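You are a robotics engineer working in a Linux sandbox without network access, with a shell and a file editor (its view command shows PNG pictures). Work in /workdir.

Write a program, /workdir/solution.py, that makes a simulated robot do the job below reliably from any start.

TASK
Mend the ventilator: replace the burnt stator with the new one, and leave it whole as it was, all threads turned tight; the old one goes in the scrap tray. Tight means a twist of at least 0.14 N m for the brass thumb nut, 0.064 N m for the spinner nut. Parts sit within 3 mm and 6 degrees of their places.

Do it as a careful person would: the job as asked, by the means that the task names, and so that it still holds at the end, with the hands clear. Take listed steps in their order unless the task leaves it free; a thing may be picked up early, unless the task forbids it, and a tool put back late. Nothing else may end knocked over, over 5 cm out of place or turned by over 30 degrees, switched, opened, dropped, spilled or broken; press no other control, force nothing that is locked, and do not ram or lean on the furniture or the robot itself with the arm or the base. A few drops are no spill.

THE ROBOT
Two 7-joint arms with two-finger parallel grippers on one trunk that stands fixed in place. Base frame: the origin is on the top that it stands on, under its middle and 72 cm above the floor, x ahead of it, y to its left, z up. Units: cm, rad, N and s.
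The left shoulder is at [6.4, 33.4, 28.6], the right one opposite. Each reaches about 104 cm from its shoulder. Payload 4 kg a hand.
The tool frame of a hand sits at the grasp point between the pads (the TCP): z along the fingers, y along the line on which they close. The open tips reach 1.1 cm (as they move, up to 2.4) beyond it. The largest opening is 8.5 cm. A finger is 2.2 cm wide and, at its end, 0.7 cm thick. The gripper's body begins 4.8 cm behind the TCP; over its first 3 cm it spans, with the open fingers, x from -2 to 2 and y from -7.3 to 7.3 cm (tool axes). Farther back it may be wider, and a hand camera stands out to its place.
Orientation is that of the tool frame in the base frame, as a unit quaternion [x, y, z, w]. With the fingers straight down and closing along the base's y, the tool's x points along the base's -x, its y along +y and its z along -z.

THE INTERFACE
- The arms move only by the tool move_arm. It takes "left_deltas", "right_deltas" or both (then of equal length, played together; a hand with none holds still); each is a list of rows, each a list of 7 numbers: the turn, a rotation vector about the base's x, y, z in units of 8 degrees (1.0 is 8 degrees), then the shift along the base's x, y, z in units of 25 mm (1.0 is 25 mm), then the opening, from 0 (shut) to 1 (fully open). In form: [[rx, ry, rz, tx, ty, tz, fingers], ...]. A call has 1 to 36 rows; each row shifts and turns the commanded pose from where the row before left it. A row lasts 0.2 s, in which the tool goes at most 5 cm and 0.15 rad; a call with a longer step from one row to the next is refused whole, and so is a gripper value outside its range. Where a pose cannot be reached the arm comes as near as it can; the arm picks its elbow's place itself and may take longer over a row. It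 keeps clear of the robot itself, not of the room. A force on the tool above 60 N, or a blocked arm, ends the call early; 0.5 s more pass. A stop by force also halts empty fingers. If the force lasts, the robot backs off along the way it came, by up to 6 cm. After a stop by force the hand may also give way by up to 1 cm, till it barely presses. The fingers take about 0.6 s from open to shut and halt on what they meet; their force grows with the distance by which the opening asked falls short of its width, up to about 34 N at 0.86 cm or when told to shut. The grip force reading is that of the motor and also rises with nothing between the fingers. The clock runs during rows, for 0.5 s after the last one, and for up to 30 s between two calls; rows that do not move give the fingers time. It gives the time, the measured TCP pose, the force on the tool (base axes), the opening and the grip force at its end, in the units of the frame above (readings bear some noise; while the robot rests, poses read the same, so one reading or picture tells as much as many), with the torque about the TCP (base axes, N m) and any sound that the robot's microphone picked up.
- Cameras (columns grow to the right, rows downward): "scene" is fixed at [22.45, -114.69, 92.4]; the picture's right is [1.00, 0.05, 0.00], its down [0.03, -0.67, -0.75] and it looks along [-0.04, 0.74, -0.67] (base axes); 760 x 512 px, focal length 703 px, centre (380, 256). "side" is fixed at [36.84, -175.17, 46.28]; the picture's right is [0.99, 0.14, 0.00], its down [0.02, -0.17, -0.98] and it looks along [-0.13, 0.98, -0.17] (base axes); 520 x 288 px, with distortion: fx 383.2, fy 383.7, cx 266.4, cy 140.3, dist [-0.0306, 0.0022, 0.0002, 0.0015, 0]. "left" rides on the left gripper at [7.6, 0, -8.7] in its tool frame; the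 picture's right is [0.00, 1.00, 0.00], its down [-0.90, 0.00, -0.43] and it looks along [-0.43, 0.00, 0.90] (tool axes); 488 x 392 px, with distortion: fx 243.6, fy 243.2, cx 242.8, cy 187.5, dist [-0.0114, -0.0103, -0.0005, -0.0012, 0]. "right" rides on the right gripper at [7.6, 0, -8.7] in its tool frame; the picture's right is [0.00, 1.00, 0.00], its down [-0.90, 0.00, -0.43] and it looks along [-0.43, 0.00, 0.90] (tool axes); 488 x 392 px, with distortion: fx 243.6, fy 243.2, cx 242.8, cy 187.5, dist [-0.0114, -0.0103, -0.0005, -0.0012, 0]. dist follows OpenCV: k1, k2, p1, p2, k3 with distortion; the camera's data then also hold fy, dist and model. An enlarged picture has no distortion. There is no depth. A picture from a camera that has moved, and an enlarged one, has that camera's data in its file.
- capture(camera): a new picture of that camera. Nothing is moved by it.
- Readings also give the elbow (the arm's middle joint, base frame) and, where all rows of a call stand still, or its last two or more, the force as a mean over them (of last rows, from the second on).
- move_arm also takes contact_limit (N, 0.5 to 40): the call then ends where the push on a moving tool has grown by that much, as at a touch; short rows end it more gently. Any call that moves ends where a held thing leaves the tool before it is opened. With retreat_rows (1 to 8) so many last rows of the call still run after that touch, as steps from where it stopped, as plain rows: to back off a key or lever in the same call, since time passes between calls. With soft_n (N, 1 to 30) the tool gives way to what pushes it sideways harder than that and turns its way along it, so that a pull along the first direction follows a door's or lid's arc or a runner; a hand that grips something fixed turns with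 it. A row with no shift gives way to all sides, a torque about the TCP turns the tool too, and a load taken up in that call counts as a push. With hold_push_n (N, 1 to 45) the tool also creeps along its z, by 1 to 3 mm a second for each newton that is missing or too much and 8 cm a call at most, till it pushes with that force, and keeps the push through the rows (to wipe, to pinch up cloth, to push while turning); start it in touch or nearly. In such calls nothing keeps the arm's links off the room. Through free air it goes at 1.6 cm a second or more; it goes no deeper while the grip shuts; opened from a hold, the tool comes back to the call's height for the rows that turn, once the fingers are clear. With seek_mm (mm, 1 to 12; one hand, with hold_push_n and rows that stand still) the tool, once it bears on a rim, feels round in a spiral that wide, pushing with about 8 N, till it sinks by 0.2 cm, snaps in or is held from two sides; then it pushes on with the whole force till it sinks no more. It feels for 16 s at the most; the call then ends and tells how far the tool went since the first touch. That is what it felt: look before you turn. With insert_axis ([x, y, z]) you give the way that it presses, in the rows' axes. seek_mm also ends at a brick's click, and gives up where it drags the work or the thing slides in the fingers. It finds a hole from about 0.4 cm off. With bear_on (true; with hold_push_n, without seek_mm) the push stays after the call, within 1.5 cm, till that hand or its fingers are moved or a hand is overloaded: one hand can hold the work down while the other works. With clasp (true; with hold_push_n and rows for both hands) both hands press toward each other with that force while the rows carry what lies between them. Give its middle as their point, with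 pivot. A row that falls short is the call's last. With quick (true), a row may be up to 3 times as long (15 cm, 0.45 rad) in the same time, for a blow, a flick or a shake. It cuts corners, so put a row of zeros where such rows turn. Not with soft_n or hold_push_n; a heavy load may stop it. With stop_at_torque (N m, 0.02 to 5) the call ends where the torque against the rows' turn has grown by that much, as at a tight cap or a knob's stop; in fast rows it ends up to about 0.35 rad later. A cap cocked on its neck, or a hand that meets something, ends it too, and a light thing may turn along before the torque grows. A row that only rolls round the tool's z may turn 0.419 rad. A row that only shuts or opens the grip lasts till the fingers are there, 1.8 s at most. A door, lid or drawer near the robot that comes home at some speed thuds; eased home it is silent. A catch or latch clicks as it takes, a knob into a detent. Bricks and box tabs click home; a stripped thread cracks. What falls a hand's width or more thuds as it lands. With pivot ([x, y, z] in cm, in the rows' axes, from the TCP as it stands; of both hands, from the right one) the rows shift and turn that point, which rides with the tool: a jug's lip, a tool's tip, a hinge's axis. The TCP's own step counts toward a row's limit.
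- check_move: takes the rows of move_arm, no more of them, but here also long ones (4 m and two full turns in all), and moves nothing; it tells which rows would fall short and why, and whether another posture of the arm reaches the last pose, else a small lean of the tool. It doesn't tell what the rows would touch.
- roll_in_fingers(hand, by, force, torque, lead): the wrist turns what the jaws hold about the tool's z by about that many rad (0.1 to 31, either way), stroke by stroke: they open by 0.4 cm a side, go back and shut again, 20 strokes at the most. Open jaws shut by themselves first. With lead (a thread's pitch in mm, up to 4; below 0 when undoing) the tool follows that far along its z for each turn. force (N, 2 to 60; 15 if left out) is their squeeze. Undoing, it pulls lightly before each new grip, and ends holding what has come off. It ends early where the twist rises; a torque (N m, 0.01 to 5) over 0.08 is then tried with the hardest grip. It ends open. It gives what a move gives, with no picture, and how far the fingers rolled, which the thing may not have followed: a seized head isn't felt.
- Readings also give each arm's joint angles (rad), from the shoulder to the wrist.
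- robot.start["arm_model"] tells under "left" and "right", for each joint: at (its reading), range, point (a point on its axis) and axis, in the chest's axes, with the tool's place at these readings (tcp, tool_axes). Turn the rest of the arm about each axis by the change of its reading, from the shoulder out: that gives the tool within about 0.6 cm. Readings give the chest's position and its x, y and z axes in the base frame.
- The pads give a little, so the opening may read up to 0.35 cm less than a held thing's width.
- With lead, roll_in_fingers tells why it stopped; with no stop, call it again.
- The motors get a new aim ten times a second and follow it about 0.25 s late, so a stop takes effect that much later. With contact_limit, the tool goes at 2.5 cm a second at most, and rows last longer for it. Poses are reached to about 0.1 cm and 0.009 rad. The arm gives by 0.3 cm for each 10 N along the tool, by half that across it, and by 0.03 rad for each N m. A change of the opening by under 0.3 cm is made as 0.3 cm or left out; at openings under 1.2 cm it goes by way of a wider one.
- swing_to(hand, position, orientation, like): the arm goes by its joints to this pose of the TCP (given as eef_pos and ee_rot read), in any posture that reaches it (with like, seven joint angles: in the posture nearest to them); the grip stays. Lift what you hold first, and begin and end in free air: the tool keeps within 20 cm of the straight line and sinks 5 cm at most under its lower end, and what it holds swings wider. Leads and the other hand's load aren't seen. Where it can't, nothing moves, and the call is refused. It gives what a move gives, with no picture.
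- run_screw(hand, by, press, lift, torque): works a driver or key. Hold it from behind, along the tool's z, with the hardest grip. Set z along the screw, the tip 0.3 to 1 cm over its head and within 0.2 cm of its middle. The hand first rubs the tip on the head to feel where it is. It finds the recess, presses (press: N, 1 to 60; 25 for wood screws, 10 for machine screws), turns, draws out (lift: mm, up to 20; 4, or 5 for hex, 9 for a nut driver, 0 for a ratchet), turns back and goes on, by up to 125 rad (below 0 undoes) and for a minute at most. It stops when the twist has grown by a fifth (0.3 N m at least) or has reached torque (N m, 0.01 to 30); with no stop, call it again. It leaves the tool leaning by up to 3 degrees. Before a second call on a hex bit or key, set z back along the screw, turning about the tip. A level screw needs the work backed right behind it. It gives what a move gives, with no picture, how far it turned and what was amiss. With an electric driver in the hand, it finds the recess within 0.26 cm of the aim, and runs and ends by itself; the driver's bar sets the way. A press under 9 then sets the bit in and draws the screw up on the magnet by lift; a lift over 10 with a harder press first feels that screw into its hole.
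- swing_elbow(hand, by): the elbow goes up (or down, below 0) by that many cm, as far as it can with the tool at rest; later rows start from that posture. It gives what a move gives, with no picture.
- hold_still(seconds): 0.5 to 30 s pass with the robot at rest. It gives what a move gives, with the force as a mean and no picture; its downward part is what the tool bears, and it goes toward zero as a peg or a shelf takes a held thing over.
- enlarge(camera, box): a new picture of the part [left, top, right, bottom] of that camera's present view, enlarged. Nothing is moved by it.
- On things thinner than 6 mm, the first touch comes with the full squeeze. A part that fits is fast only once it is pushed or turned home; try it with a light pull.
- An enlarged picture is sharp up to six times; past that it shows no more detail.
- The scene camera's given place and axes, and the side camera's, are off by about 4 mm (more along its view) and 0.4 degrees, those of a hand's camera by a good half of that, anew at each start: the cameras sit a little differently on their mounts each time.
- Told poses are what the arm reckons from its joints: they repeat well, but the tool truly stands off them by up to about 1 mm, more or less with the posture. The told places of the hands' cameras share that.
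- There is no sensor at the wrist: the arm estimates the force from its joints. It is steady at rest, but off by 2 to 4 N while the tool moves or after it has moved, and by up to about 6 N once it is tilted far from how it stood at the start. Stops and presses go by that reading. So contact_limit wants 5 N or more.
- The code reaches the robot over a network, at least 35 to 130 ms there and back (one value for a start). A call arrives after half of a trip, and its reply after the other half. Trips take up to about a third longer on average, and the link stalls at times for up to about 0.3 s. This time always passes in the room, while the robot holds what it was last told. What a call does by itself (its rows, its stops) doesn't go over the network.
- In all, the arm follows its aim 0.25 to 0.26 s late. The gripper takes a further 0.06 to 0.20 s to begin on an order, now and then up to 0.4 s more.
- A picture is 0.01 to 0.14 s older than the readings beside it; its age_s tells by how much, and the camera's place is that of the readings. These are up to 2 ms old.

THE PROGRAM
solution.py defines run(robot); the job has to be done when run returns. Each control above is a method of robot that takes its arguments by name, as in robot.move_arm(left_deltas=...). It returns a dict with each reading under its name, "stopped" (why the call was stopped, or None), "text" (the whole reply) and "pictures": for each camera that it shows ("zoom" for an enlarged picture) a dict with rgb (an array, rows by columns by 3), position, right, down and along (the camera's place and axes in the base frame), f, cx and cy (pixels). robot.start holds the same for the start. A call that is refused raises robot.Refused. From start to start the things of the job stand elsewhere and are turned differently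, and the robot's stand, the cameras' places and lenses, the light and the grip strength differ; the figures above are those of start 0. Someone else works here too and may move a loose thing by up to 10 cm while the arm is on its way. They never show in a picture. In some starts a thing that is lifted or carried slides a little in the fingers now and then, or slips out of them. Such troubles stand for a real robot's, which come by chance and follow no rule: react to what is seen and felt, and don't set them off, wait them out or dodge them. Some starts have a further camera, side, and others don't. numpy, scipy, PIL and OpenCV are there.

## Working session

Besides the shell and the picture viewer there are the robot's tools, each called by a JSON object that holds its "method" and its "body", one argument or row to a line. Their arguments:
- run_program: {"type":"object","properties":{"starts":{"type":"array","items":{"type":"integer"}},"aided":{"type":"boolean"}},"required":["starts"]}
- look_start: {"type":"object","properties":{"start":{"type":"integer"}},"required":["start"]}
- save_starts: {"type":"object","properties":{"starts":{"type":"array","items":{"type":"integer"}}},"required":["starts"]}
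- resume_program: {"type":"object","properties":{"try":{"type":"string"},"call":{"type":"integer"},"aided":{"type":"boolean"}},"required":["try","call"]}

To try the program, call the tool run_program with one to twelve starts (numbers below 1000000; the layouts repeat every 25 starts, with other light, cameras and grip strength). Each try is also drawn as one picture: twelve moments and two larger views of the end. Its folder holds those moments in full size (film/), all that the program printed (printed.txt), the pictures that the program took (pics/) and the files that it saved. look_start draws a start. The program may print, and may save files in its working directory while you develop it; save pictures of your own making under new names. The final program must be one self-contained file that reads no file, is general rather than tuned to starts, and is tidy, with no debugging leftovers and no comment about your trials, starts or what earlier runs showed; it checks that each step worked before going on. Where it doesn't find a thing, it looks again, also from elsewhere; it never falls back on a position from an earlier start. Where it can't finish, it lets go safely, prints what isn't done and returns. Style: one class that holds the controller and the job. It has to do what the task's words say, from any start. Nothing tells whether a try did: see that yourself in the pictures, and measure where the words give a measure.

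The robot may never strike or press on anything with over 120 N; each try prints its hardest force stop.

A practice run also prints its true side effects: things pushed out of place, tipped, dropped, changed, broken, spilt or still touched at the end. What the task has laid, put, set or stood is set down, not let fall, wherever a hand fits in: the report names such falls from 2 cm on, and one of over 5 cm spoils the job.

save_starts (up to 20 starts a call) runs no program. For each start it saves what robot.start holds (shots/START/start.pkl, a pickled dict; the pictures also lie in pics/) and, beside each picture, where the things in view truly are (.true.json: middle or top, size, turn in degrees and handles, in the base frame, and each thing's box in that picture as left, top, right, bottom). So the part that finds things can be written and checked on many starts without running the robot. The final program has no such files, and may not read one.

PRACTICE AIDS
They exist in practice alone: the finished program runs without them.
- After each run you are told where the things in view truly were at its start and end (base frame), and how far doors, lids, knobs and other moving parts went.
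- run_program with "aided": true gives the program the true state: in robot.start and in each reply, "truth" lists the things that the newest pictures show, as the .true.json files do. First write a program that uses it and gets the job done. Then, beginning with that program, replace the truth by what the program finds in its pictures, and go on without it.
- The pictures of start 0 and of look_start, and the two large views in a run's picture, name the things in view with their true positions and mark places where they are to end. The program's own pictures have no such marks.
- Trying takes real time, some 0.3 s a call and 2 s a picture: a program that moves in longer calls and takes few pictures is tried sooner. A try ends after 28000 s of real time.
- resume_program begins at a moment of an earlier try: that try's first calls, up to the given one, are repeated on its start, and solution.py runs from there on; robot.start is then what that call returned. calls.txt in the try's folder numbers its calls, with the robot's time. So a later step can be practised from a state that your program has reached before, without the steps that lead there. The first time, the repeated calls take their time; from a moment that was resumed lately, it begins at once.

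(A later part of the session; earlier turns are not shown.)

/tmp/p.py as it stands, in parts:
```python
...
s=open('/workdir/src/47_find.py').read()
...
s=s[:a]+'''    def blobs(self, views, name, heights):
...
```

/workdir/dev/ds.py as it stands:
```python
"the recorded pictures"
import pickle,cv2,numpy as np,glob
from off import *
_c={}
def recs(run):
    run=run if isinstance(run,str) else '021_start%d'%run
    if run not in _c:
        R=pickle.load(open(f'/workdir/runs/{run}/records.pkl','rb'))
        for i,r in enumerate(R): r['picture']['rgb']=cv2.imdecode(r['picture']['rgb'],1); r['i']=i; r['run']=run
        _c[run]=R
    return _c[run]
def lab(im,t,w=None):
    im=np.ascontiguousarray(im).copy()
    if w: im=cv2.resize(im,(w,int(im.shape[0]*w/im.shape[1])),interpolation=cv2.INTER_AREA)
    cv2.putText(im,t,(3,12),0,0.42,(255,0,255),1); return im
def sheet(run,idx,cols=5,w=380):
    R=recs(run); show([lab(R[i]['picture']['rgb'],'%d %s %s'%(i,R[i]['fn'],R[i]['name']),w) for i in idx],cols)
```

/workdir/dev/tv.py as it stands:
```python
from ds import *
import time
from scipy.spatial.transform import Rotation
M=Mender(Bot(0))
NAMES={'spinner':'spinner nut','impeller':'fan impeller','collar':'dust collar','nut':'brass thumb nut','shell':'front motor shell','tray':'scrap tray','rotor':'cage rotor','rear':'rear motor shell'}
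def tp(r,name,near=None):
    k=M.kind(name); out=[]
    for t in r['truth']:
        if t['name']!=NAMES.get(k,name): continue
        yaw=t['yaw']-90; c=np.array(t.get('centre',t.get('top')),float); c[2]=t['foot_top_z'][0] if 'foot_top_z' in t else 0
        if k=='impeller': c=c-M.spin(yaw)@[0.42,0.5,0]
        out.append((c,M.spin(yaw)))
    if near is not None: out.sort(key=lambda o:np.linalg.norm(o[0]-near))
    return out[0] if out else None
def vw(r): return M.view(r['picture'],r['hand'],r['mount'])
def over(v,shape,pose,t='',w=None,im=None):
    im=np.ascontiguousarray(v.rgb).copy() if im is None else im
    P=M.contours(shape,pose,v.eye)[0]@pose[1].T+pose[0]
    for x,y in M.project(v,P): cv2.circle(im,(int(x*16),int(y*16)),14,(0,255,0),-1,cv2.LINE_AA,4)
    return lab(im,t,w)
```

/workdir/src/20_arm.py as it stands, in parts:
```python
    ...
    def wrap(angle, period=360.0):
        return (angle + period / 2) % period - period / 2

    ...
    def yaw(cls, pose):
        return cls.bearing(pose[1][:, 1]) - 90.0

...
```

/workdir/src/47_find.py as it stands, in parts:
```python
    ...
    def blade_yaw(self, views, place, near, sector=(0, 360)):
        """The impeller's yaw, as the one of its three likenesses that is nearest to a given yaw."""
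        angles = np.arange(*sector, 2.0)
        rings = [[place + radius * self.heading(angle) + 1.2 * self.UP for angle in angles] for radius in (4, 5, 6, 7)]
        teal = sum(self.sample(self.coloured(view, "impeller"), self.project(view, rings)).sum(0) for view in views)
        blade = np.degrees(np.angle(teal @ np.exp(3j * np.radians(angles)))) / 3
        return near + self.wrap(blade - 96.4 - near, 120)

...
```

{"method": "run_program", "body": {
  "starts": [100,101,102,103,104,105,106,107,108,109,110,111]
}}

```text
start 100: the program ran to its end; ended at 1542 s after 939 calls; force stops 0; side effects: none; picture: runs/041_start100/film.png
truly, at the start (base frame, cm): rear motor shell middle [19.2, -25.0, 5.0], turned 90.0 degrees; new stator middle [6.7, -45.2, 2.2], turned 171.0 degrees; front motor shell middle [19.2, -25.0, 7.0], turned 90.0 degrees; fan impeller middle [19.6, -24.5, 12.1], turned 90.0 degrees; dust collar middle [19.2, -25.0, 9.5], turned 90.0 degrees; brass thumb nut middle [22.1, -27.9, 8.3], turned 90.0 degrees; brass thumb nut middle [16.3, -22.1, 8.3], turned 90.0 degrees; spinner nut middle [19.2, -25.0, 15.0], turned 90.0 degrees; burnt stator middle [19.2, -25.0, 4.3], turned 90.0 degrees; scrap tray top [20.7, 4.0, 0.4], turned -90.0 degrees
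truly, at the end (base frame, cm): rear motor shell middle [19.2, -24.9, 5.0], turned 90.0 degrees; new stator middle [19.1, -24.9, 4.3], turned -90.0 degrees; cage rotor middle [19.2, -24.9, 7.6], turned 89.0 degrees; front motor shell middle [19.2, -24.9, 7.0], turned 90.0 degrees; fan impeller middle [19.6, -24.4, 12.1], turned 91.0 degrees; dust collar middle [19.2, -24.9, 9.5], turned 89.0 degrees; brass thumb nut middle [22.2, -27.9, 8.3], turned -86.0 degrees; brass thumb nut middle [16.3, -22.0, 8.3], turned 30.0 degrees; spinner nut middle [19.2, -24.9, 15.0], turned -24.0 degrees; burnt stator middle [20.6, 4.3, 2.6], turned 90.0 degrees; scrap tray top [20.7, 4.0, 0.4], turned -90.0 degrees

start 101: the program ran to its end; ended at 1700 s after 1043 calls; force stops 0; side effects: none; picture: runs/041_start101/film.png
truly, at the start (base frame, cm): rear motor shell middle [14.2, -10.0, 5.0], turned 90.0 degrees; new stator middle [5.0, -21.4, 2.2], turned 107.0 degrees; front motor shell middle [14.2, -10.0, 7.0], turned 90.0 degrees; fan impeller middle [14.6, -9.5, 12.1], turned 90.0 degrees; brass thumb nut middle [17.1, -12.9, 8.3], turned 90.0 degrees; brass thumb nut middle [11.3, -7.1, 8.3], turned 90.0 degrees; spinner nut middle [14.2, -10.0, 15.0], turned 90.0 degrees; burnt stator middle [14.2, -10.0, 4.3], turned 90.0 degrees; scrap tray top [15.7, 19.0, 0.4], turned -90.0 degrees
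truly, at the end (base frame, cm): rear motor shell middle [14.2, -9.9, 5.0], turned 90.0 degrees; new stator middle [14.2, -9.9, 4.3], turned 90.0 degrees; front motor shell middle [14.3, -9.9, 7.0], turned 90.0 degrees; fan impeller middle [14.7, -9.4, 12.1], turned 87.0 degrees; brass thumb nut middle [17.2, -12.9, 8.3], turned -118.0 degrees; brass thumb nut middle [11.3, -7.0, 8.3], turned -114.0 degrees; spinner nut middle [14.3, -9.9, 15.0], turned -119.0 degrees; burnt stator middle [15.7, 19.1, 2.6], turned 90.0 degrees; scrap tray top [15.7, 19.0, 0.4], turned -90.0 degrees

start 102: the program ran to its end; ended at 1534 s after 923 calls; force stops 0; side effects: none; picture: runs/041_start102/film.png
truly, at the start (base frame, cm): rear motor shell middle [19.2, -15.0, 5.0], turned 90.0 degrees; new stator middle [17.6, -30.2, 2.2], turned -14.0 degrees; cage rotor middle [19.2, -15.0, 7.6], turned 90.0 degrees; front motor shell middle [19.2, -15.0, 7.0], turned 90.0 degrees; fan impeller middle [19.6, -14.5, 12.1], turned 90.0 degrees; dust collar middle [19.2, -15.0, 9.5], turned 90.0 degrees; brass thumb nut middle [22.1, -17.9, 8.3], turned 90.0 degrees; brass thumb nut middle [16.3, -12.1, 8.3], turned 90.0 degrees; spinner nut middle [19.2, -15.0, 15.0], turned 90.0 degrees; burnt stator middle [19.2, -15.0, 4.3], turned 90.0 degrees; scrap tray top [20.7, 14.0, 0.4], turned -90.0 degrees
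truly, at the end (base frame, cm): rear motor shell middle [19.2, -15.0, 5.0], turned 90.0 degrees; new stator middle [19.2, -14.9, 4.3], turned 0.0 degrees; cage rotor middle [19.2, -14.9, 7.6], turned 86.0 degrees; front motor shell middle [19.2, -14.9, 7.0], turned 90.0 degrees; fan impeller middle [19.6, -14.4, 12.1], turned 89.0 degrees; dust collar middle [19.2, -14.9, 9.5], turned 90.0 degrees; brass thumb nut middle [22.2, -17.9, 8.3], turned -91.0 degrees; brass thumb nut middle [16.3, -12.0, 8.3], turned -105.0 degrees; spinner nut middle [19.2, -14.9, 15.0], turned -91.0 degrees; burnt stator middle [20.7, 13.9, 2.6], turned 90.0 degrees; scrap tray top [20.7, 14.0, 0.4], turned -90.0 degrees

start 103: the program ran to its end; ended at 1589 s after 956 calls; force stops 0; side effects: none; picture: runs/041_start103/film.png
truly, at the start (base frame, cm): rear motor shell middle [19.2, 25.0, 5.0], turned 90.0 degrees; new stator middle [1.8, 12.5, 2.2], turned 166.0 degrees; cage rotor middle [19.2, 25.0, 7.6], turned 90.0 degrees; front motor shell middle [19.2, 25.0, 7.0], turned 90.0 degrees; fan impeller middle [19.6, 25.5, 12.1], turned 90.0 degrees; dust collar middle [19.2, 25.0, 9.5], turned 90.0 degrees; brass thumb nut middle [22.2, 22.0, 8.3], turned 90.0 degrees; brass thumb nut middle [16.3, 27.9, 8.3], turned 90.0 degrees; spinner nut middle [19.2, 25.0, 15.0], turned 90.0 degrees; burnt stator middle [19.2, 25.0, 4.3], turned 90.0 degrees; scrap tray top [20.7, 54.0, 0.4], turned -90.0 degrees; scrap tray middle [20.7, 54.0, 1.3], turned 90.0 degrees
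truly, at the end (base frame, cm): rear motor shell middle [19.2, 25.0, 5.0], turned 90.0 degrees; new stator middle [19.2, 25.1, 4.3], turned -180.0 degrees; cage rotor middle [19.2, 25.0, 7.6], turned 83.0 degrees; front motor shell middle [19.2, 25.0, 7.0], turned 90.0 degrees; fan impeller middle [19.6, 25.5, 12.1], turned 87.0 degrees; dust collar middle [19.2, 25.0, 9.5], turned 92.0 degrees; brass thumb nut middle [22.2, 22.1, 8.3], turned -140.0 degrees; brass thumb nut middle [16.2, 27.9, 8.3], turned -172.0 degrees; spinner nut middle [19.2, 25.0, 15.0], turned -109.0 degrees; burnt stator middle [20.9, 53.9, 2.6], turned 90.0 degrees; scrap tray top [20.7, 54.0, 0.4], turned -90.0 degrees; scrap tray middle [20.7, 54.0, 1.3], turned 90.0 degrees

start 104: the program ran to its end; ended at 1574 s after 972 calls; force stops 0; side effects: none; picture: runs/041_start104/film.png
truly, at the start (base frame, cm): rear motor shell middle [14.2, -10.0, 5.0], turned 90.0 degrees; new stator middle [-2.8, -12.8, 2.2], turned 62.0 degrees; front motor shell middle [14.2, -10.0, 7.0], turned 90.0 degrees; fan impeller middle [14.6, -9.5, 12.1], turned 90.0 degrees; dust collar middle [14.2, -10.0, 9.5], turned 90.0 degrees; brass thumb nut middle [17.1, -12.9, 8.3], turned 90.0 degrees; brass thumb nut middle [11.3, -7.1, 8.3], turned 90.0 degrees; spinner nut middle [14.2, -10.0, 15.0], turned 90.0 degrees; burnt stator middle [14.2, -10.0, 4.3], turned 90.0 degrees; scrap tray top [15.7, 19.0, 0.4], turned -90.0 degrees
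truly, at the end (base frame, cm): rear motor shell middle [14.2, -10.0, 5.0], turned 90.0 degrees; new stator middle [14.1, -9.9, 4.3], turned 90.0 degrees; cage rotor middle [14.2, -9.9, 7.6], turned 85.0 degrees; front motor shell middle [14.2, -9.9, 7.0], turned 90.0 degrees; fan impeller middle [14.6, -9.4, 12.1], turned 88.0 degrees; dust collar middle [14.2, -9.9, 9.5], turned 76.0 degrees; brass thumb nut middle [17.2, -12.9, 8.3], turned -113.0 degrees; brass thumb nut middle [11.2, -7.0, 8.3], turned -122.0 degrees; spinner nut middle [14.2, -9.9, 15.0], turned -127.0 degrees; burnt stator middle [15.8, 19.1, 2.6], turned 89.0 degrees; scrap tray top [15.7, 19.0, 0.4], turned -90.0 degrees

start 105: the program ran to its end; ended at 1653 s after 985 calls; force stops 0; side effects: none; picture: runs/041_start105/film.png
truly, at the start (base frame, cm): rear motor shell middle [19.2, -25.0, 5.0], turned 90.0 degrees; new stator middle [18.1, -44.1, 2.2], turned -130.0 degrees; cage rotor middle [19.2, -25.0, 7.6], turned 90.0 degrees; front motor shell middle [19.2, -25.0, 7.0], turned 90.0 degrees; fan impeller middle [19.6, -24.5, 12.1], turned 90.0 degrees; dust collar middle [19.2, -25.0, 9.5], turned 90.0 degrees; brass thumb nut middle [22.1, -27.9, 8.3], turned 90.0 degrees; brass thumb nut middle [16.3, -22.1, 8.3], turned 90.0 degrees; spinner nut middle [19.2, -25.0, 15.0], turned 90.0 degrees; burnt stator middle [19.2, -25.0, 4.3], turned 90.0 degrees; scrap tray top [20.7, 4.0, 0.4], turned -90.0 degrees; scrap tray middle [20.7, 4.0, 1.3], turned 90.0 degrees
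truly, at the end (base frame, cm): rear motor shell middle [19.2, -25.0, 5.0], turned 90.0 degrees; new stator middle [19.2, -25.0, 4.3], turned -90.0 degrees; cage rotor middle [19.2, -25.0, 7.6], turned 89.0 degrees; front motor shell middle [19.2, -25.0, 7.0], turned 90.0 degrees; fan impeller middle [19.6, -24.4, 12.1], turned 92.0 degrees; dust collar middle [19.2, -25.0, 9.5], turned 89.0 degrees; brass thumb nut middle [22.2, -28.0, 8.3], turned -100.0 degrees; brass thumb nut middle [16.3, -22.1, 8.3], turned -147.0 degrees; spinner nut middle [19.2, -24.9, 15.0], turned -46.0 degrees; burnt stator middle [20.6, 3.9, 2.6], turned 90.0 degrees; scrap tray top [20.7, 4.0, 0.4], turned -90.0 degrees

start 106: the program ran to its end; ended at 1576 s after 965 calls; force stops 0; side effects: none; picture: runs/041_start106/film.png
truly, at the start (base frame, cm): rear motor shell middle [19.2, 25.0, 5.0], turned 90.0 degrees; new stator middle [17.4, 8.5, 2.2], turned 115.0 degrees; cage rotor middle [19.2, 25.0, 7.6], turned 90.0 degrees; front motor shell middle [19.2, 25.0, 7.0], turned 90.0 degrees; fan impeller middle [19.6, 25.5, 12.1], turned 90.0 degrees; dust collar middle [19.2, 25.0, 9.5], turned 90.0 degrees; brass thumb nut middle [22.2, 22.0, 8.3], turned 90.0 degrees; brass thumb nut middle [16.3, 27.9, 8.3], turned 90.0 degrees; spinner nut middle [19.2, 25.0, 15.0], turned 90.0 degrees; burnt stator middle [19.2, 25.0, 4.3], turned 90.0 degrees; scrap tray top [20.7, 54.0, 0.4], turned -90.0 degrees; scrap tray middle [20.7, 54.0, 1.3], turned 90.0 degrees
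truly, at the end (base frame, cm): rear motor shell middle [19.2, 25.0, 5.0], turned 90.0 degrees; new stator middle [19.2, 25.0, 4.3], turned 90.0 degrees; cage rotor middle [19.2, 25.0, 7.6], turned 84.0 degrees; front motor shell middle [19.2, 25.0, 7.0], turned 90.0 degrees; fan impeller middle [19.6, 25.4, 12.1], turned 87.0 degrees; dust collar middle [19.2, 25.0, 9.5], turned 86.0 degrees; brass thumb nut middle [22.1, 22.1, 8.3], turned -96.0 degrees; brass thumb nut middle [16.2, 28.0, 8.3], turned 162.0 degrees; spinner nut middle [19.2, 25.0, 15.0], turned -100.0 degrees; burnt stator middle [20.6, 54.0, 2.6], turned 90.0 degrees; scrap tray top [20.7, 54.0, 0.4], turned -90.0 degrees; scrap tray middle [20.7, 54.0, 1.3], turned 90.0 degrees

start 107: the program ran to its end; ended at 1604 s after 942 calls; force stops 0; side effects: none; picture: runs/041_start107/film.png
truly, at the start (base frame, cm): rear motor shell middle [14.2, -10.0, 5.0], turned 90.0 degrees; new stator middle [2.8, -21.0, 2.2], turned 103.0 degrees; front motor shell middle [14.2, -10.0, 7.0], turned 90.0 degrees; fan impeller middle [14.6, -9.5, 12.1], turned 90.0 degrees; dust collar middle [14.2, -10.0, 9.5], turned 90.0 degrees; brass thumb nut middle [17.1, -12.9, 8.3], turned 90.0 degrees; brass thumb nut middle [11.3, -7.1, 8.3], turned 90.0 degrees; spinner nut middle [14.2, -10.0, 15.0], turned 90.0 degrees; burnt stator middle [14.2, -10.0, 4.3], turned 90.0 degrees; scrap tray top [15.7, 19.0, 0.4], turned -90.0 degrees
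truly, at the end (base frame, cm): rear motor shell middle [14.2, -10.0, 5.0], turned 91.0 degrees; new stator middle [14.2, -10.0, 4.3], turned 91.0 degrees; cage rotor middle [14.2, -10.0, 7.6], turned 85.0 degrees; front motor shell middle [14.2, -10.0, 7.0], turned 91.0 degrees; fan impeller middle [14.6, -9.5, 12.1], turned 87.0 degrees; dust collar middle [14.2, -10.0, 9.5], turned 91.0 degrees; brass thumb nut middle [17.2, -12.9, 8.3], turned -157.0 degrees; brass thumb nut middle [11.2, -7.1, 8.3], turned 175.0 degrees; spinner nut middle [14.2, -10.0, 15.0], turned -126.0 degrees; burnt stator middle [15.6, 19.0, 2.6], turned 90.0 degrees; scrap tray top [15.7, 19.0, 0.4], turned -90.0 degrees

start 108: the program ran to its end; ended at 1572 s after 956 calls; force stops 0; side effects: none; picture: runs/041_start108/film.png
truly, at the start (base frame, cm): rear motor shell middle [14.2, -10.0, 5.0], turned 90.0 degrees; new stator middle [18.9, -30.2, 2.2], turned 135.0 degrees; cage rotor middle [14.2, -10.0, 7.6], turned 90.0 degrees; front motor shell middle [14.2, -10.0, 7.0], turned 90.0 degrees; fan impeller middle [14.6, -9.5, 12.1], turned 90.0 degrees; dust collar middle [14.2, -10.0, 9.5], turned 90.0 degrees; brass thumb nut middle [17.1, -13.0, 8.3], turned 90.0 degrees; brass thumb nut middle [11.2, -7.1, 8.3], turned 90.0 degrees; spinner nut middle [14.2, -10.0, 15.0], turned 90.0 degrees; burnt stator middle [14.2, -10.0, 4.3], turned 90.0 degrees; scrap tray top [15.7, 19.0, 0.4], turned -90.0 degrees
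truly, at the end (base frame, cm): rear motor shell middle [14.2, -9.9, 5.0], turned 90.0 degrees; new stator middle [14.2, -9.9, 4.3], turned 90.0 degrees; front motor shell middle [14.2, -9.9, 7.0], turned 90.0 degrees; fan impeller middle [14.6, -9.4, 12.1], turned 88.0 degrees; dust collar middle [14.2, -9.9, 9.5], turned 122.0 degrees; brass thumb nut middle [17.2, -12.9, 8.3], turned -149.0 degrees; brass thumb nut middle [11.3, -7.0, 8.3], turned 166.0 degrees; spinner nut middle [14.2, -9.9, 15.0], turned -54.0 degrees; burnt stator middle [15.7, 19.1, 2.6], turned 90.0 degrees; scrap tray top [15.7, 19.0, 0.4], turned -90.0 degrees

start 109: the program ran to its end; ended at 2254 s after 1351 calls; force stops 0; side effects: none; picture: runs/041_start109/film.png
truly, at the start (base frame, cm): rear motor shell middle [9.2, -15.0, 5.0], turned 90.0 degrees; new stator middle [-6.2, -40.8, 2.2], turned 127.0 degrees; front motor shell middle [9.2, -15.0, 7.0], turned 90.0 degrees; fan impeller middle [9.6, -14.5, 12.1], turned 90.0 degrees; dust collar middle [9.2, -15.0, 9.5], turned 90.0 degrees; brass thumb nut middle [12.1, -18.0, 8.3], turned 90.0 degrees; brass thumb nut middle [6.2, -12.1, 8.3], turned 90.0 degrees; spinner nut middle [9.2, -15.0, 15.0], turned 90.0 degrees; burnt stator middle [9.2, -15.0, 4.3], turned 90.0 degrees; scrap tray top [10.7, 14.0, 0.4], turned -90.0 degrees
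truly, at the end (base frame, cm): rear motor shell middle [9.2, -15.0, 5.0], turned 90.0 degrees; new stator middle [9.2, -15.0, 4.3], turned 180.0 degrees; front motor shell middle [9.2, -15.0, 7.0], turned 90.0 degrees; fan impeller middle [9.7, -14.4, 12.1], turned 87.0 degrees; dust collar middle [9.3, -15.0, 9.5], turned 93.0 degrees; brass thumb nut middle [12.2, -17.9, 8.3], turned -109.0 degrees; brass thumb nut middle [6.3, -12.0, 8.3], turned -123.0 degrees; spinner nut middle [9.3, -15.0, 15.0], turned -56.0 degrees; burnt stator middle [10.6, 14.0, 2.6], turned 90.0 degrees; scrap tray top [10.7, 14.0, 0.4], turned -90.0 degrees

start 110: the program ran to its end; ended at 1521 s after 928 calls; force stops 0; side effects: none; picture: runs/041_start110/film.png
truly, at the start (base frame, cm): rear motor shell middle [19.2, -15.0, 5.0], turned 90.0 degrees; new stator middle [10.3, -43.9, 2.2], turned 155.0 degrees; cage rotor middle [19.2, -15.0, 7.6], turned 90.0 degrees; front motor shell middle [19.2, -15.0, 7.0], turned 90.0 degrees; fan impeller middle [19.6, -14.5, 12.1], turned 90.0 degrees; dust collar middle [19.2, -15.0, 9.5], turned 90.0 degrees; brass thumb nut middle [22.1, -18.0, 8.3], turned 90.0 degrees; brass thumb nut middle [16.2, -12.1, 8.3], turned 90.0 degrees; spinner nut middle [19.2, -15.0, 15.0], turned 90.0 degrees; burnt stator middle [19.2, -15.0, 4.3], turned 90.0 degrees; scrap tray top [20.7, 14.0, 0.4], turned -90.0 degrees
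truly, at the end (base frame, cm): rear motor shell middle [19.2, -15.0, 5.0], turned 91.0 degrees; new stator middle [19.1, -15.0, 4.3], turned -179.0 degrees; cage rotor middle [19.2, -15.0, 7.6], turned 82.0 degrees; front motor shell middle [19.2, -15.0, 7.0], turned 90.0 degrees; fan impeller middle [19.6, -14.5, 12.1], turned 87.0 degrees; dust collar middle [19.2, -15.0, 9.5], turned 89.0 degrees; brass thumb nut middle [22.1, -17.9, 8.3], turned -156.0 degrees; brass thumb nut middle [16.2, -12.1, 8.3], turned -149.0 degrees; spinner nut middle [19.2, -15.0, 15.0], turned -85.0 degrees; burnt stator middle [20.7, 14.0, 2.6], turned 90.0 degrees; scrap tray top [20.7, 14.0, 0.4], turned -90.0 degrees

start 111: the program ran to its end; ended at 1523 s after 948 calls; force stops 0; side effects: none; picture: runs/041_start111/film.png
truly, at the start (base frame, cm): rear motor shell middle [19.2, -15.0, 5.0], turned 90.0 degrees; new stator middle [19.1, -34.1, 2.2], turned -87.0 degrees; front motor shell middle [19.2, -15.0, 7.0], turned 90.0 degrees; fan impeller middle [19.6, -14.5, 12.1], turned 90.0 degrees; dust collar middle [19.2, -15.0, 9.5], turned 90.0 degrees; brass thumb nut middle [22.1, -17.9, 8.3], turned 90.0 degrees; brass thumb nut middle [16.3, -12.1, 8.3], turned 90.0 degrees; spinner nut middle [19.2, -15.0, 15.0], turned 90.0 degrees; burnt stator middle [19.2, -15.0, 4.3], turned 90.0 degrees; scrap tray top [20.7, 14.0, 0.4], turned -90.0 degrees
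truly, at the end (base frame, cm): rear motor shell middle [19.2, -14.9, 5.0], turned 90.0 degrees; new stator middle [19.2, -14.9, 4.3], turned -90.0 degrees; cage rotor middle [19.2, -14.9, 7.6], turned 81.0 degrees; front motor shell middle [19.2, -14.9, 7.0], turned 90.0 degrees; fan impeller middle [19.6, -14.4, 12.1], turned 87.0 degrees; dust collar middle [19.2, -14.9, 9.5], turned 89.0 degrees; brass thumb nut middle [22.2, -17.9, 8.3], turned -120.0 degrees; brass thumb nut middle [16.3, -12.0, 8.3], turned -118.0 degrees; spinner nut middle [19.2, -14.9, 15.0], turned 7.0 degrees; burnt stator middle [20.8, 13.9, 2.6], turned 90.0 degrees; scrap tray top [20.7, 14.0, 0.4], turned -90.0 degrees
```

```bash
cd /workdir; cat src/*.py | cmp - solution.py && echo same; ls runs/041_start100; for r in runs/041_*; do echo "$r printed:$(wc -c < $r/printed.txt) rolls:$(grep -c roll_in $r/calls.txt) enlarge:$(grep -c enlarge $r/calls.txt)"; done; grep roll_in runs/041_start100/calls.txt | cut -c1-300; head -5 runs/041_start100/calls.txt | cut -c1-200; cat runs/041_start109/printed.txt | head
```

```text
same
calls.txt
film
film.png
pics
printed.txt
solution.py
runs/041_start100 printed:0 rolls:5 enlarge:58
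runs/041_start101 printed:0 rolls:5 enlarge:64
runs/041_start102 printed:0 rolls:4 enlarge:58
runs/041_start103 printed:0 rolls:5 enlarge:61
runs/041_start104 printed:0 rolls:5 enlarge:59
runs/041_start105 printed:0 rolls:4 enlarge:64
runs/041_start106 printed:0 rolls:4 enlarge:64
runs/041_start107 printed:0 rolls:4 enlarge:58
runs/041_start108 printed:0 rolls:5 enlarge:58
runs/041_start109 printed:0 rolls:5 enlarge:85
runs/041_start110 printed:0 rolls:5 enlarge:58
runs/041_start111 printed:0 rolls:4 enlarge:59
673 1109.1 s roll_in_fingers
756 1276.8 s roll_in_fingers
896 1469.1 s roll_in_fingers
898 1479.5 s roll_in_fingers
900 1494.3 s roll_in_fingers
1 2.4 s swing_elbow
2 2.5 s check_move
3 8.3 s move_arm
4 8.5 s check_move
5 12.5 s move_arm
```

View /workdir/runs/041_start109/film.png

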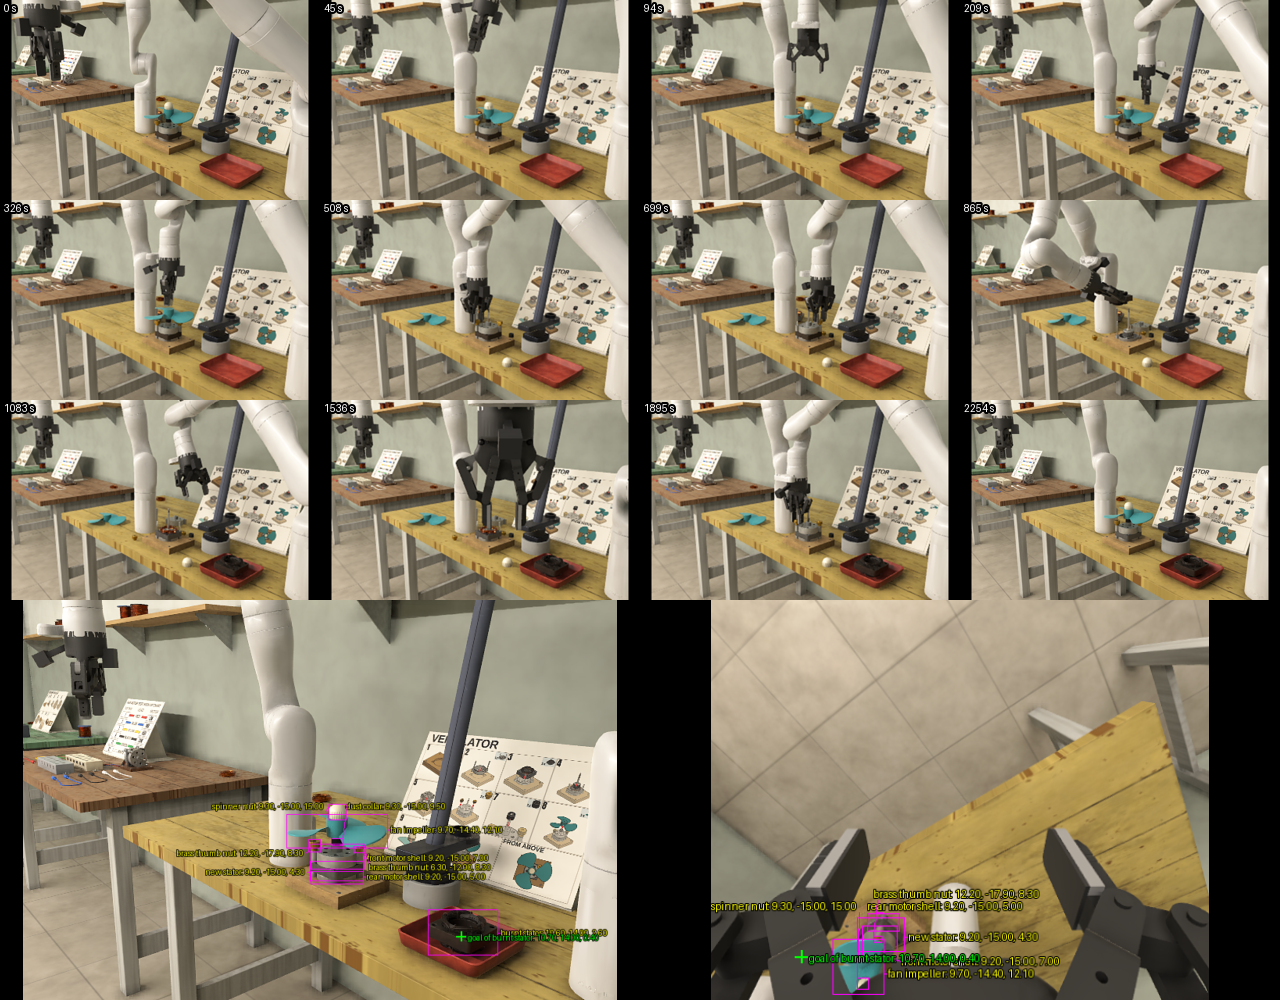

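```bash
cd /workdir && grep -h "centred" runs/03[3-7]_*/printed.txt | sed 's/\[[^]]*\]//g' | cut -c1-120; ls runs/041_start101/pics | wc -l; ls runs/041_start101/pics | head -8
cat > dev/t51.py <<'E'
import sys,glob,cv2,numpy as np
fs=sorted(glob.glob('/workdir/runs/%s/pics/*zoom*.png'%sys.argv[1])+glob.glob('/workdir/runs/%s/pics/*zoom*.jpg'%sys.argv[1])); ims=[]
for f in fs:
    i=cv2.resize(cv2.imread(f),(140,112),interpolation=cv2.INTER_AREA); cv2.putText(i,f.split('/')[-1].split('_')[0],(2,11),0,0.4,(255,0,255),1); ims.append(i)
ims+=[ims[0]*0]*(-len(ims)%11)
cv2.imwrite('/workdir/pics/z_%s.png'%sys.argv[1],np.vstack([np.hstack(ims[k:k+11]) for k in range(0,len(ims),11)]))
E
for s in 101 109; do python3 dev/t51.py 041_start$s; done
```

```text
 centred; first 0  y90 t0', 'fan impel  y91 t0']
 centred; first -1  y88 t0', 'fan impel  y86 t0']
 centred; first 0  y88 t0']
 centred; first 0  y84 t0', 'fan impel  y87 t0']
 centred; first 0  y81 t0', 'fan impel  y87 t0']
 centred; first 0  y82 t0', 'fan impel  y88 t0']
 centred; first 0  y84 t0', 'fan impel  y88 t0']
 centred; first 0  y85 t0', 'fan impel  y88 t0']
 centred; first 0  y83 t0', 'fan impel  y88 t0']
 centred; first 0  y90 t0', 'fan impel  y92 t0']
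 centred; first 0  y85 t0', 'fan impel  y88 t0']
 centred; first 0  y83 t0', 'fan impel  y87 t0']
 centred; first 0  y82 t0', 'fan impel  y88 t0']
 centred; first 0  y82 t0', 'fan impel  y87 t0']
 centred; first 0  y83 t0', 'fan impel  y89 t0']
 centred; first 0  y86 t0', 'fan impel  y87 t0']
 centred; first 0  y88 t0', 'fan impel  y88 t0']
 centred; first 0  y89 t0', 'fan impel  y92 t0']
 centred; first 0  y85 t0', 'fan impel  y88 t0']
 centred; first 0  y84 t0', 'fan impel  y88 t0']
 centred; first 0  y87 t0', 'fan impel  y91 t0']
 centred; first 0  y90 t0', 'fan impel  y93 t0']
 centred; first 0  y84 t0', 'fan impel  y88 t0']
 centred; first -1  y92 t0', 'fan impel  y91 t0']
 centred; first 0  y83 t0', 'fan impel  y87 t0']
 centred; first 0  y83 t0', 'fan impel  y88 t0']
 centred; first 0  y88 t0']
 centred; first 0  y82 t0', 'fan impel  y87 t0']
 centred; first 0  y86 t0', 'fan impel  y87 t0']
224
000_left.json
000_left.png
000_right.json
000_right.png
000_scene.json
000_scene.png
000_side.json
000_side.png
```

View /workdir/pics/z_041_start101.png

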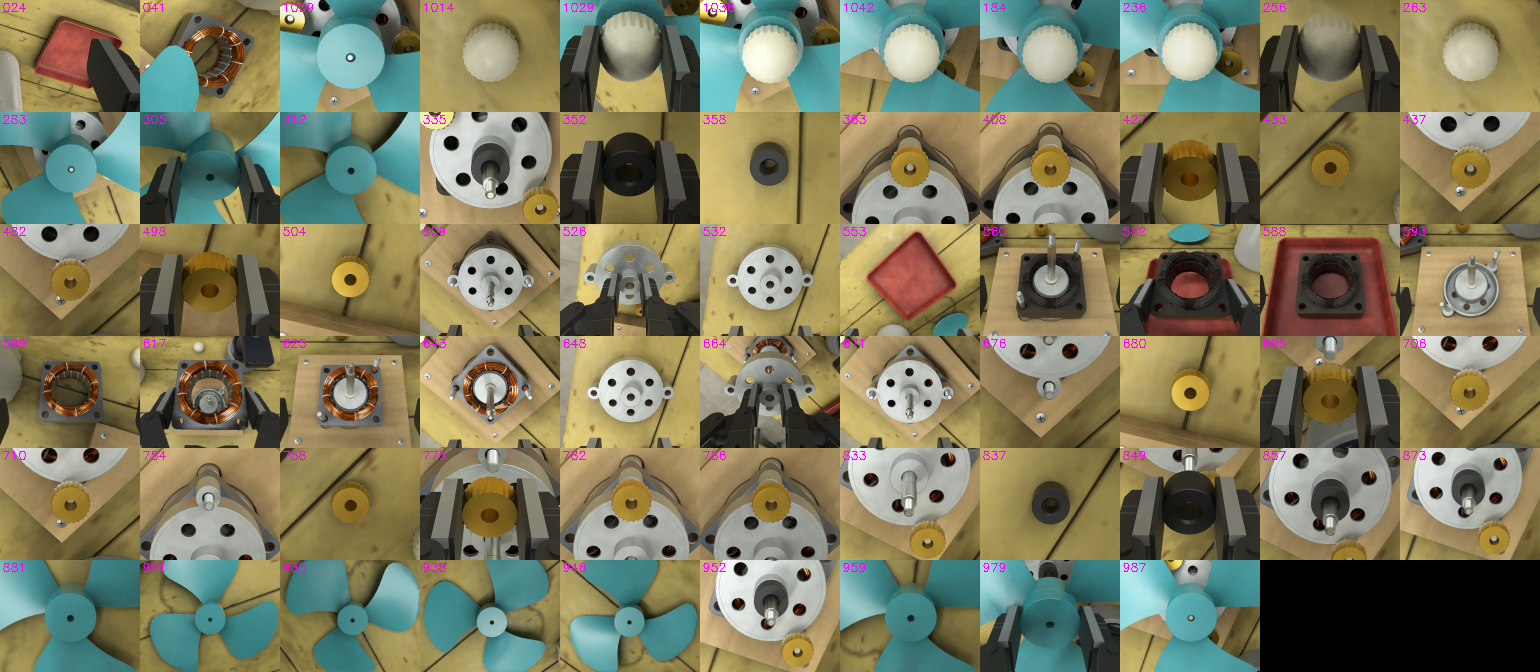

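View /workdir/pics/z_041_start109.png

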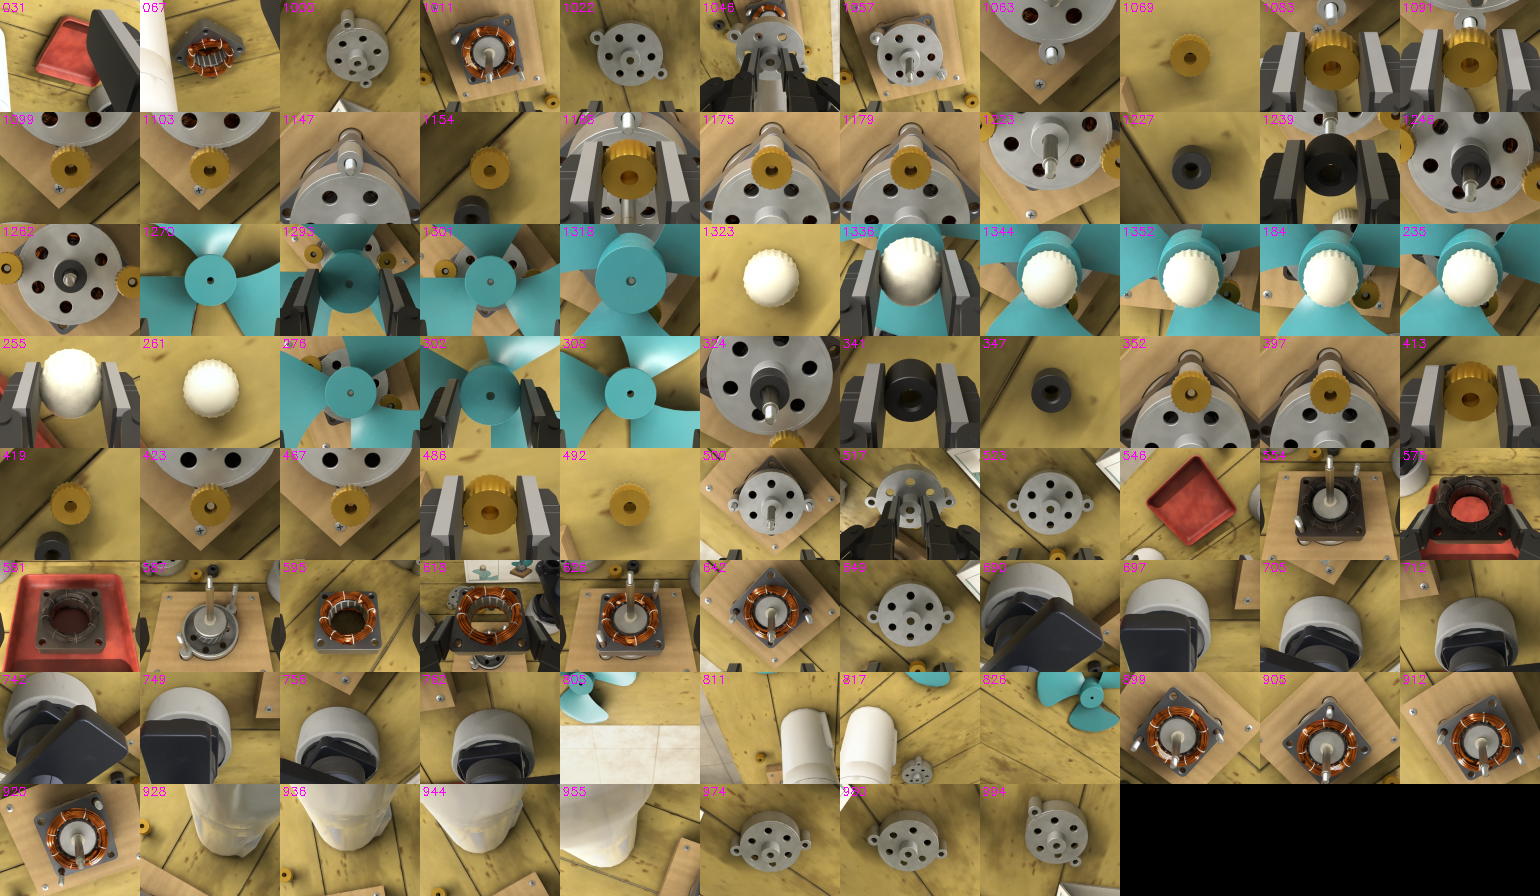

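```bash
cd /workdir/dev && cat > t52.py <<'E'
"the centring of the impeller, as recorded"
from tv import *
import glob,ds,re
for d in sorted(glob.glob('/workdir/runs/03[57]_*')):
    run=d.split('/')[-1]; txt=[l for l in open(d+'/printed.txt') if 'centred' in l]
    if not txt: continue
    R=recs(run); k=len(R)
    while R[k-1]['fn']=='snap': k-=1
    out=[]
    for r in R[k:]:
        M.arm[r['hand']].tint=r['tint']; hy=M.yaw(r['tool'])+180
        b=M.blade_yaw([vw(r)],r['seats']['impeller'][0],0,hy+np.array([-60.,60]))
        t={x['name']:x['yaw']-90 for x in r['truth']}
        out.append('hand %.1f est %.1f true %s'%(M.wrap(hy-M.yaw(R[k]['tool'])-180),b,M.wrap(t['fan impeller']) if 'fan impeller' in t else None))
    print(run[9:],' | '.join(out),re.findall(r' y(\d+)',txt[0])); ds._c.clear()
E
python3 t52.py
```

```text
1101 hand 0.0 est 20.5 true 21.0 | hand -60.1 est 14.7 true 12.0 | hand -60.1 est 14.7 true 12.0 | hand -41.2 est 33.0 true 31.0 | hand -22.4 est 51.8 true 49.0 | hand -4.0 est 54.7 true 51.0 | hand -4.0 est 54.6 true 51.0 | hand -14.0 est 44.5 true 42.0 ['84', '88']
1102 hand 0.0 est 31.3 true 32.0 | hand -60.2 est 22.5 true 20.0 | hand -60.2 est 22.5 true 20.0 | hand -41.3 est 41.4 true 38.0 | hand -22.4 est -60.0 true 57.0 | hand -4.0 est -57.8 true 59.0 | hand -4.0 est -57.8 true 59.0 | hand -13.9 est 51.3 true 49.0 ['85', '88']
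1104 hand 0.0 est 19.5 true 21.0 | hand -60.1 est 13.8 true 11.0 | hand -60.1 est 13.8 true 11.0 | hand -40.9 est 32.7 true 30.0 | hand -22.3 est 50.7 true 48.0 | hand -4.1 est 54.3 true 52.0 | hand -4.1 est 54.4 true 52.0 | hand -14.0 est 44.5 true 42.0 ['83', '88']
1105 hand 0.0 est 34.5 true 36.0 | hand -59.9 est 18.4 true 20.0 | hand -59.9 est 18.4 true 20.0 | hand -40.6 est 37.5 true 39.0 | hand -21.7 est 48.3 true 50.0 | hand -11.1 est 48.2 true 50.0 | hand -21.0 est 38.6 true 41.0 ['90', '92']
1106 hand 0.0 est 33.3 true 32.0 | hand -60.0 est 18.0 true 20.0 | hand -60.0 est 18.0 true 20.0 | hand -40.8 est 36.9 true 39.0 | hand -21.9 est 55.6 true 58.0 | hand -4.1 est -58.9 true 59.0 | hand -4.1 est -58.9 true 59.0 | hand -13.9 est 50.9 true 49.0 ['85', '88']
1108 hand 0.0 est 19.8 true 22.0 | hand -60.2 est 15.8 true 13.0 | hand -60.2 est 15.6 true 13.0 | hand -41.4 est 33.6 true 31.0 | hand -23.4 est 50.2 true 48.0 | hand -6.6 est 51.5 true 49.0 | hand -16.5 est 42.3 true 39.0 ['83', '87']
1109 hand 0.0 est 18.1 true 20.0 | hand -60.1 est 13.0 true 10.0 | hand -60.1 est 13.0 true 10.0 | hand -40.9 est 32.0 true 29.0 | hand -21.7 est 50.7 true 48.0 | hand -4.2 est 54.9 true 52.0 | hand -4.2 est 54.9 true 52.0 | hand -14.0 est 44.8 true 42.0 ['82', '88']
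1110 hand 0.0 est 33.0 true 35.0 | hand -59.8 est 25.4 true 22.0 | hand -59.8 est 25.4 true 22.0 | hand -41.1 est 43.4 true 40.0 | hand -22.8 est -59.4 true 58.0 | hand -5.5 est -55.2 true 62.0 | hand -4.0 est -55.1 true 62.0 | hand -13.7 est 55.2 true 52.0 ['82', '87']
1113 hand 0.0 est 38.2 true 39.0 | hand -59.9 est 28.0 true 25.0 | hand -59.9 est 28.0 true 25.0 | hand -40.7 est 47.6 true 44.0 | hand -21.1 est -53.1 true 64.0 | hand -4.0 est -50.3 true 66.0 | hand -4.0 est -50.3 true 66.0 | hand -13.8 est 59.7 true 57.0 ['83', '89']
1119 hand 0.0 est 34.6 true 32.0 | hand -60.0 est 18.9 true 20.0 | hand -60.0 est 19.1 true 20.0 | hand -41.1 est 37.4 true 39.0 | hand -22.5 est 54.8 true 56.0 | hand -5.3 est 59.9 true 56.0 | hand -4.2 est -59.8 true 56.0 | hand -13.8 est 50.2 true 47.0 ['86', '87']
1124 hand 0.0 est 36.8 true 34.0 | hand -60.2 est 21.6 true 23.0 | hand -60.2 est 21.6 true 23.0 | hand -41.3 est 40.3 true 42.0 | hand -22.3 est 57.0 true 58.0 | hand -5.6 est -58.0 true 59.0 | hand -4.2 est -57.7 true 59.0 | hand -13.9 est 52.4 true 49.0 ['88', '88']
1100 hand 0.0 est 29.5 true 31.0 | hand -59.6 est 12.2 true 13.0 | hand -59.6 est 12.2 true 13.0 | hand -40.8 est 30.8 true 32.0 | hand -21.9 est 43.9 true 46.0 | hand -8.9 est 44.1 true 46.0 | hand -18.8 est 34.3 true 36.0 ['89', '92']
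1107 hand 0.0 est 20.7 true 22.0 | hand -60.4 est 16.4 true 14.0 | hand -60.4 est 16.6 true 14.0 | hand -40.9 est 35.4 true 33.0 | hand -22.5 est 53.4 true 50.0 | hand -4.3 est 54.3 true 51.0 | hand -14.3 est 44.0 true 41.0 ['85', '88']
1111 hand 0.0 est 38.3 true 38.0 | hand -60.2 est 27.9 true 25.0 | hand -60.2 est 27.9 true 25.0 | hand -41.2 est 47.0 true 44.0 | hand -22.3 est -54.2 true 62.0 | hand -4.2 est -51.8 true 64.0 | hand -4.2 est -51.8 true 64.0 | hand -14.1 est 57.7 true 55.0 ['84', '88']
1112 hand 0.0 est 43.5 true 45.0 | hand -60.2 est 28.5 true 27.0 | hand -60.2 est 28.5 true 27.0 | hand -41.4 est 46.9 true 46.0 | hand -22.9 est 58.6 true 59.0 | hand -11.0 est 58.6 true 60.0 | hand -20.9 est 49.5 true 50.0 ['87', '91']
1114 hand 0.0 est 26.1 true 27.0 | hand -60.0 est 9.1 true 10.0 | hand -60.0 est 9.0 true 10.0 | hand -41.0 est 27.3 true 29.0 | hand -23.0 est 38.6 true 41.0 | hand -11.7 est 38.9 true 41.0 | hand -21.4 est 29.3 true 31.0 ['90', '93']
1116 hand 0.0 est 23.0 true 24.0 | hand -60.2 est 18.6 true 15.0 | hand -60.2 est 18.6 true 15.0 | hand -41.5 est 36.6 true 34.0 | hand -23.6 est 52.0 true 51.0 | hand -8.0 est 56.6 true 54.0 | hand -4.4 est 56.8 true 54.0 | hand -14.2 est 47.0 true 44.0 ['84', '88']
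1118 hand 0.0 est 25.1 true 31.0 | hand -60.8 est 9.4 true 10.0 | hand -60.8 est 9.1 true 10.0 | hand -41.9 est 30.5 true 29.0 | hand -20.5 est 43.7 true 42.0 | hand -7.7 est 41.4 true 43.0 | hand -17.5 est 31.4 true 33.0 ['92', '91']
1121 hand 0.0 est 37.9 true 38.0 | hand -60.3 est 27.4 true 25.0 | hand -60.3 est 27.4 true 25.0 | hand -41.4 est 46.6 true 44.0 | hand -22.3 est -55.4 true 62.0 | hand -4.5 est -53.1 true 64.0 | hand -4.5 est -53.2 true 64.0 | hand -14.3 est 57.3 true 54.0 ['83', '87']
1123 hand 0.0 est 23.1 true 25.0 | hand -60.4 est 17.5 true 15.0 | hand -60.4 est 17.5 true 15.0 | hand -41.3 est 35.9 true 34.0 | hand -22.9 est 54.2 true 52.0 | hand -4.6 est 57.6 true 55.0 | hand -4.6 est 57.6 true 55.0 | hand -14.4 est 48.0 true 46.0 ['83', '88']
1134 hand 0.0 est 17.4 true 20.0 | hand -60.2 est 11.9 true 9.0 | hand -60.2 est 11.9 true 9.0 | hand -41.2 est 30.6 true 28.0 | hand -22.6 est 48.9 true 46.0 | hand -4.2 est 51.6 true 49.0 | hand -4.2 est 51.5 true 49.0 | hand -14.0 est 42.0 true 39.0 ['88']
1153 hand 0.0 est 33.7 true 32.0 | hand -60.5 est 18.0 true 19.0 | hand -60.5 est 18.0 true 19.0 | hand -41.7 est 36.4 true 38.0 | hand -23.2 est 55.6 true 56.0 | hand -4.7 est -55.6 true 60.0 | hand -4.7 est -55.6 true 60.0 | hand -14.6 est 53.2 true 50.0 ['82', '87']
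1156 hand 0.0 est 38.7 true 36.0 | hand -60.3 est 22.1 true 23.0 | hand -60.3 est 22.1 true 23.0 | hand -41.4 est 40.3 true 41.0 | hand -23.2 est 57.3 true 58.0 | hand -6.0 est -58.6 true 58.0 | hand -4.1 est -58.0 true 58.0 | hand -14.1 est 51.8 true 49.0 ['86', '87']
```

```bash
cd /workdir && cat src/*.py | cmp - solution.py && cmp solution.py runs/041_start100/solution.py && echo same && wc -l solution.py && ls runs | tail -15 && cat dev/t51.py
```

```text
same
1937 solution.py
040_start1175
040_start1176
040_start1183
041_start100
041_start101
041_start102
041_start103
041_start104
041_start105
041_start106
041_start107
041_start108
041_start109
041_start110
041_start111
import sys,glob,cv2,numpy as np
fs=sorted(glob.glob('/workdir/runs/%s/pics/*zoom*.png'%sys.argv[1])+glob.glob('/workdir/runs/%s/pics/*zoom*.jpg'%sys.argv[1])); ims=[]
for f in fs:
    i=cv2.resize(cv2.imread(f),(140,112),interpolation=cv2.INTER_AREA); cv2.putText(i,f.split('/')[-1].split('_')[0],(2,11),0,0.4,(255,0,255),1); ims.append(i)
ims+=[ims[0]*0]*(-len(ims)%11)
cv2.imwrite('/workdir/pics/z_%s.png'%sys.argv[1],np.vstack([np.hstack(ims[k:k+11]) for k in range(0,len(ims),11)]))
```

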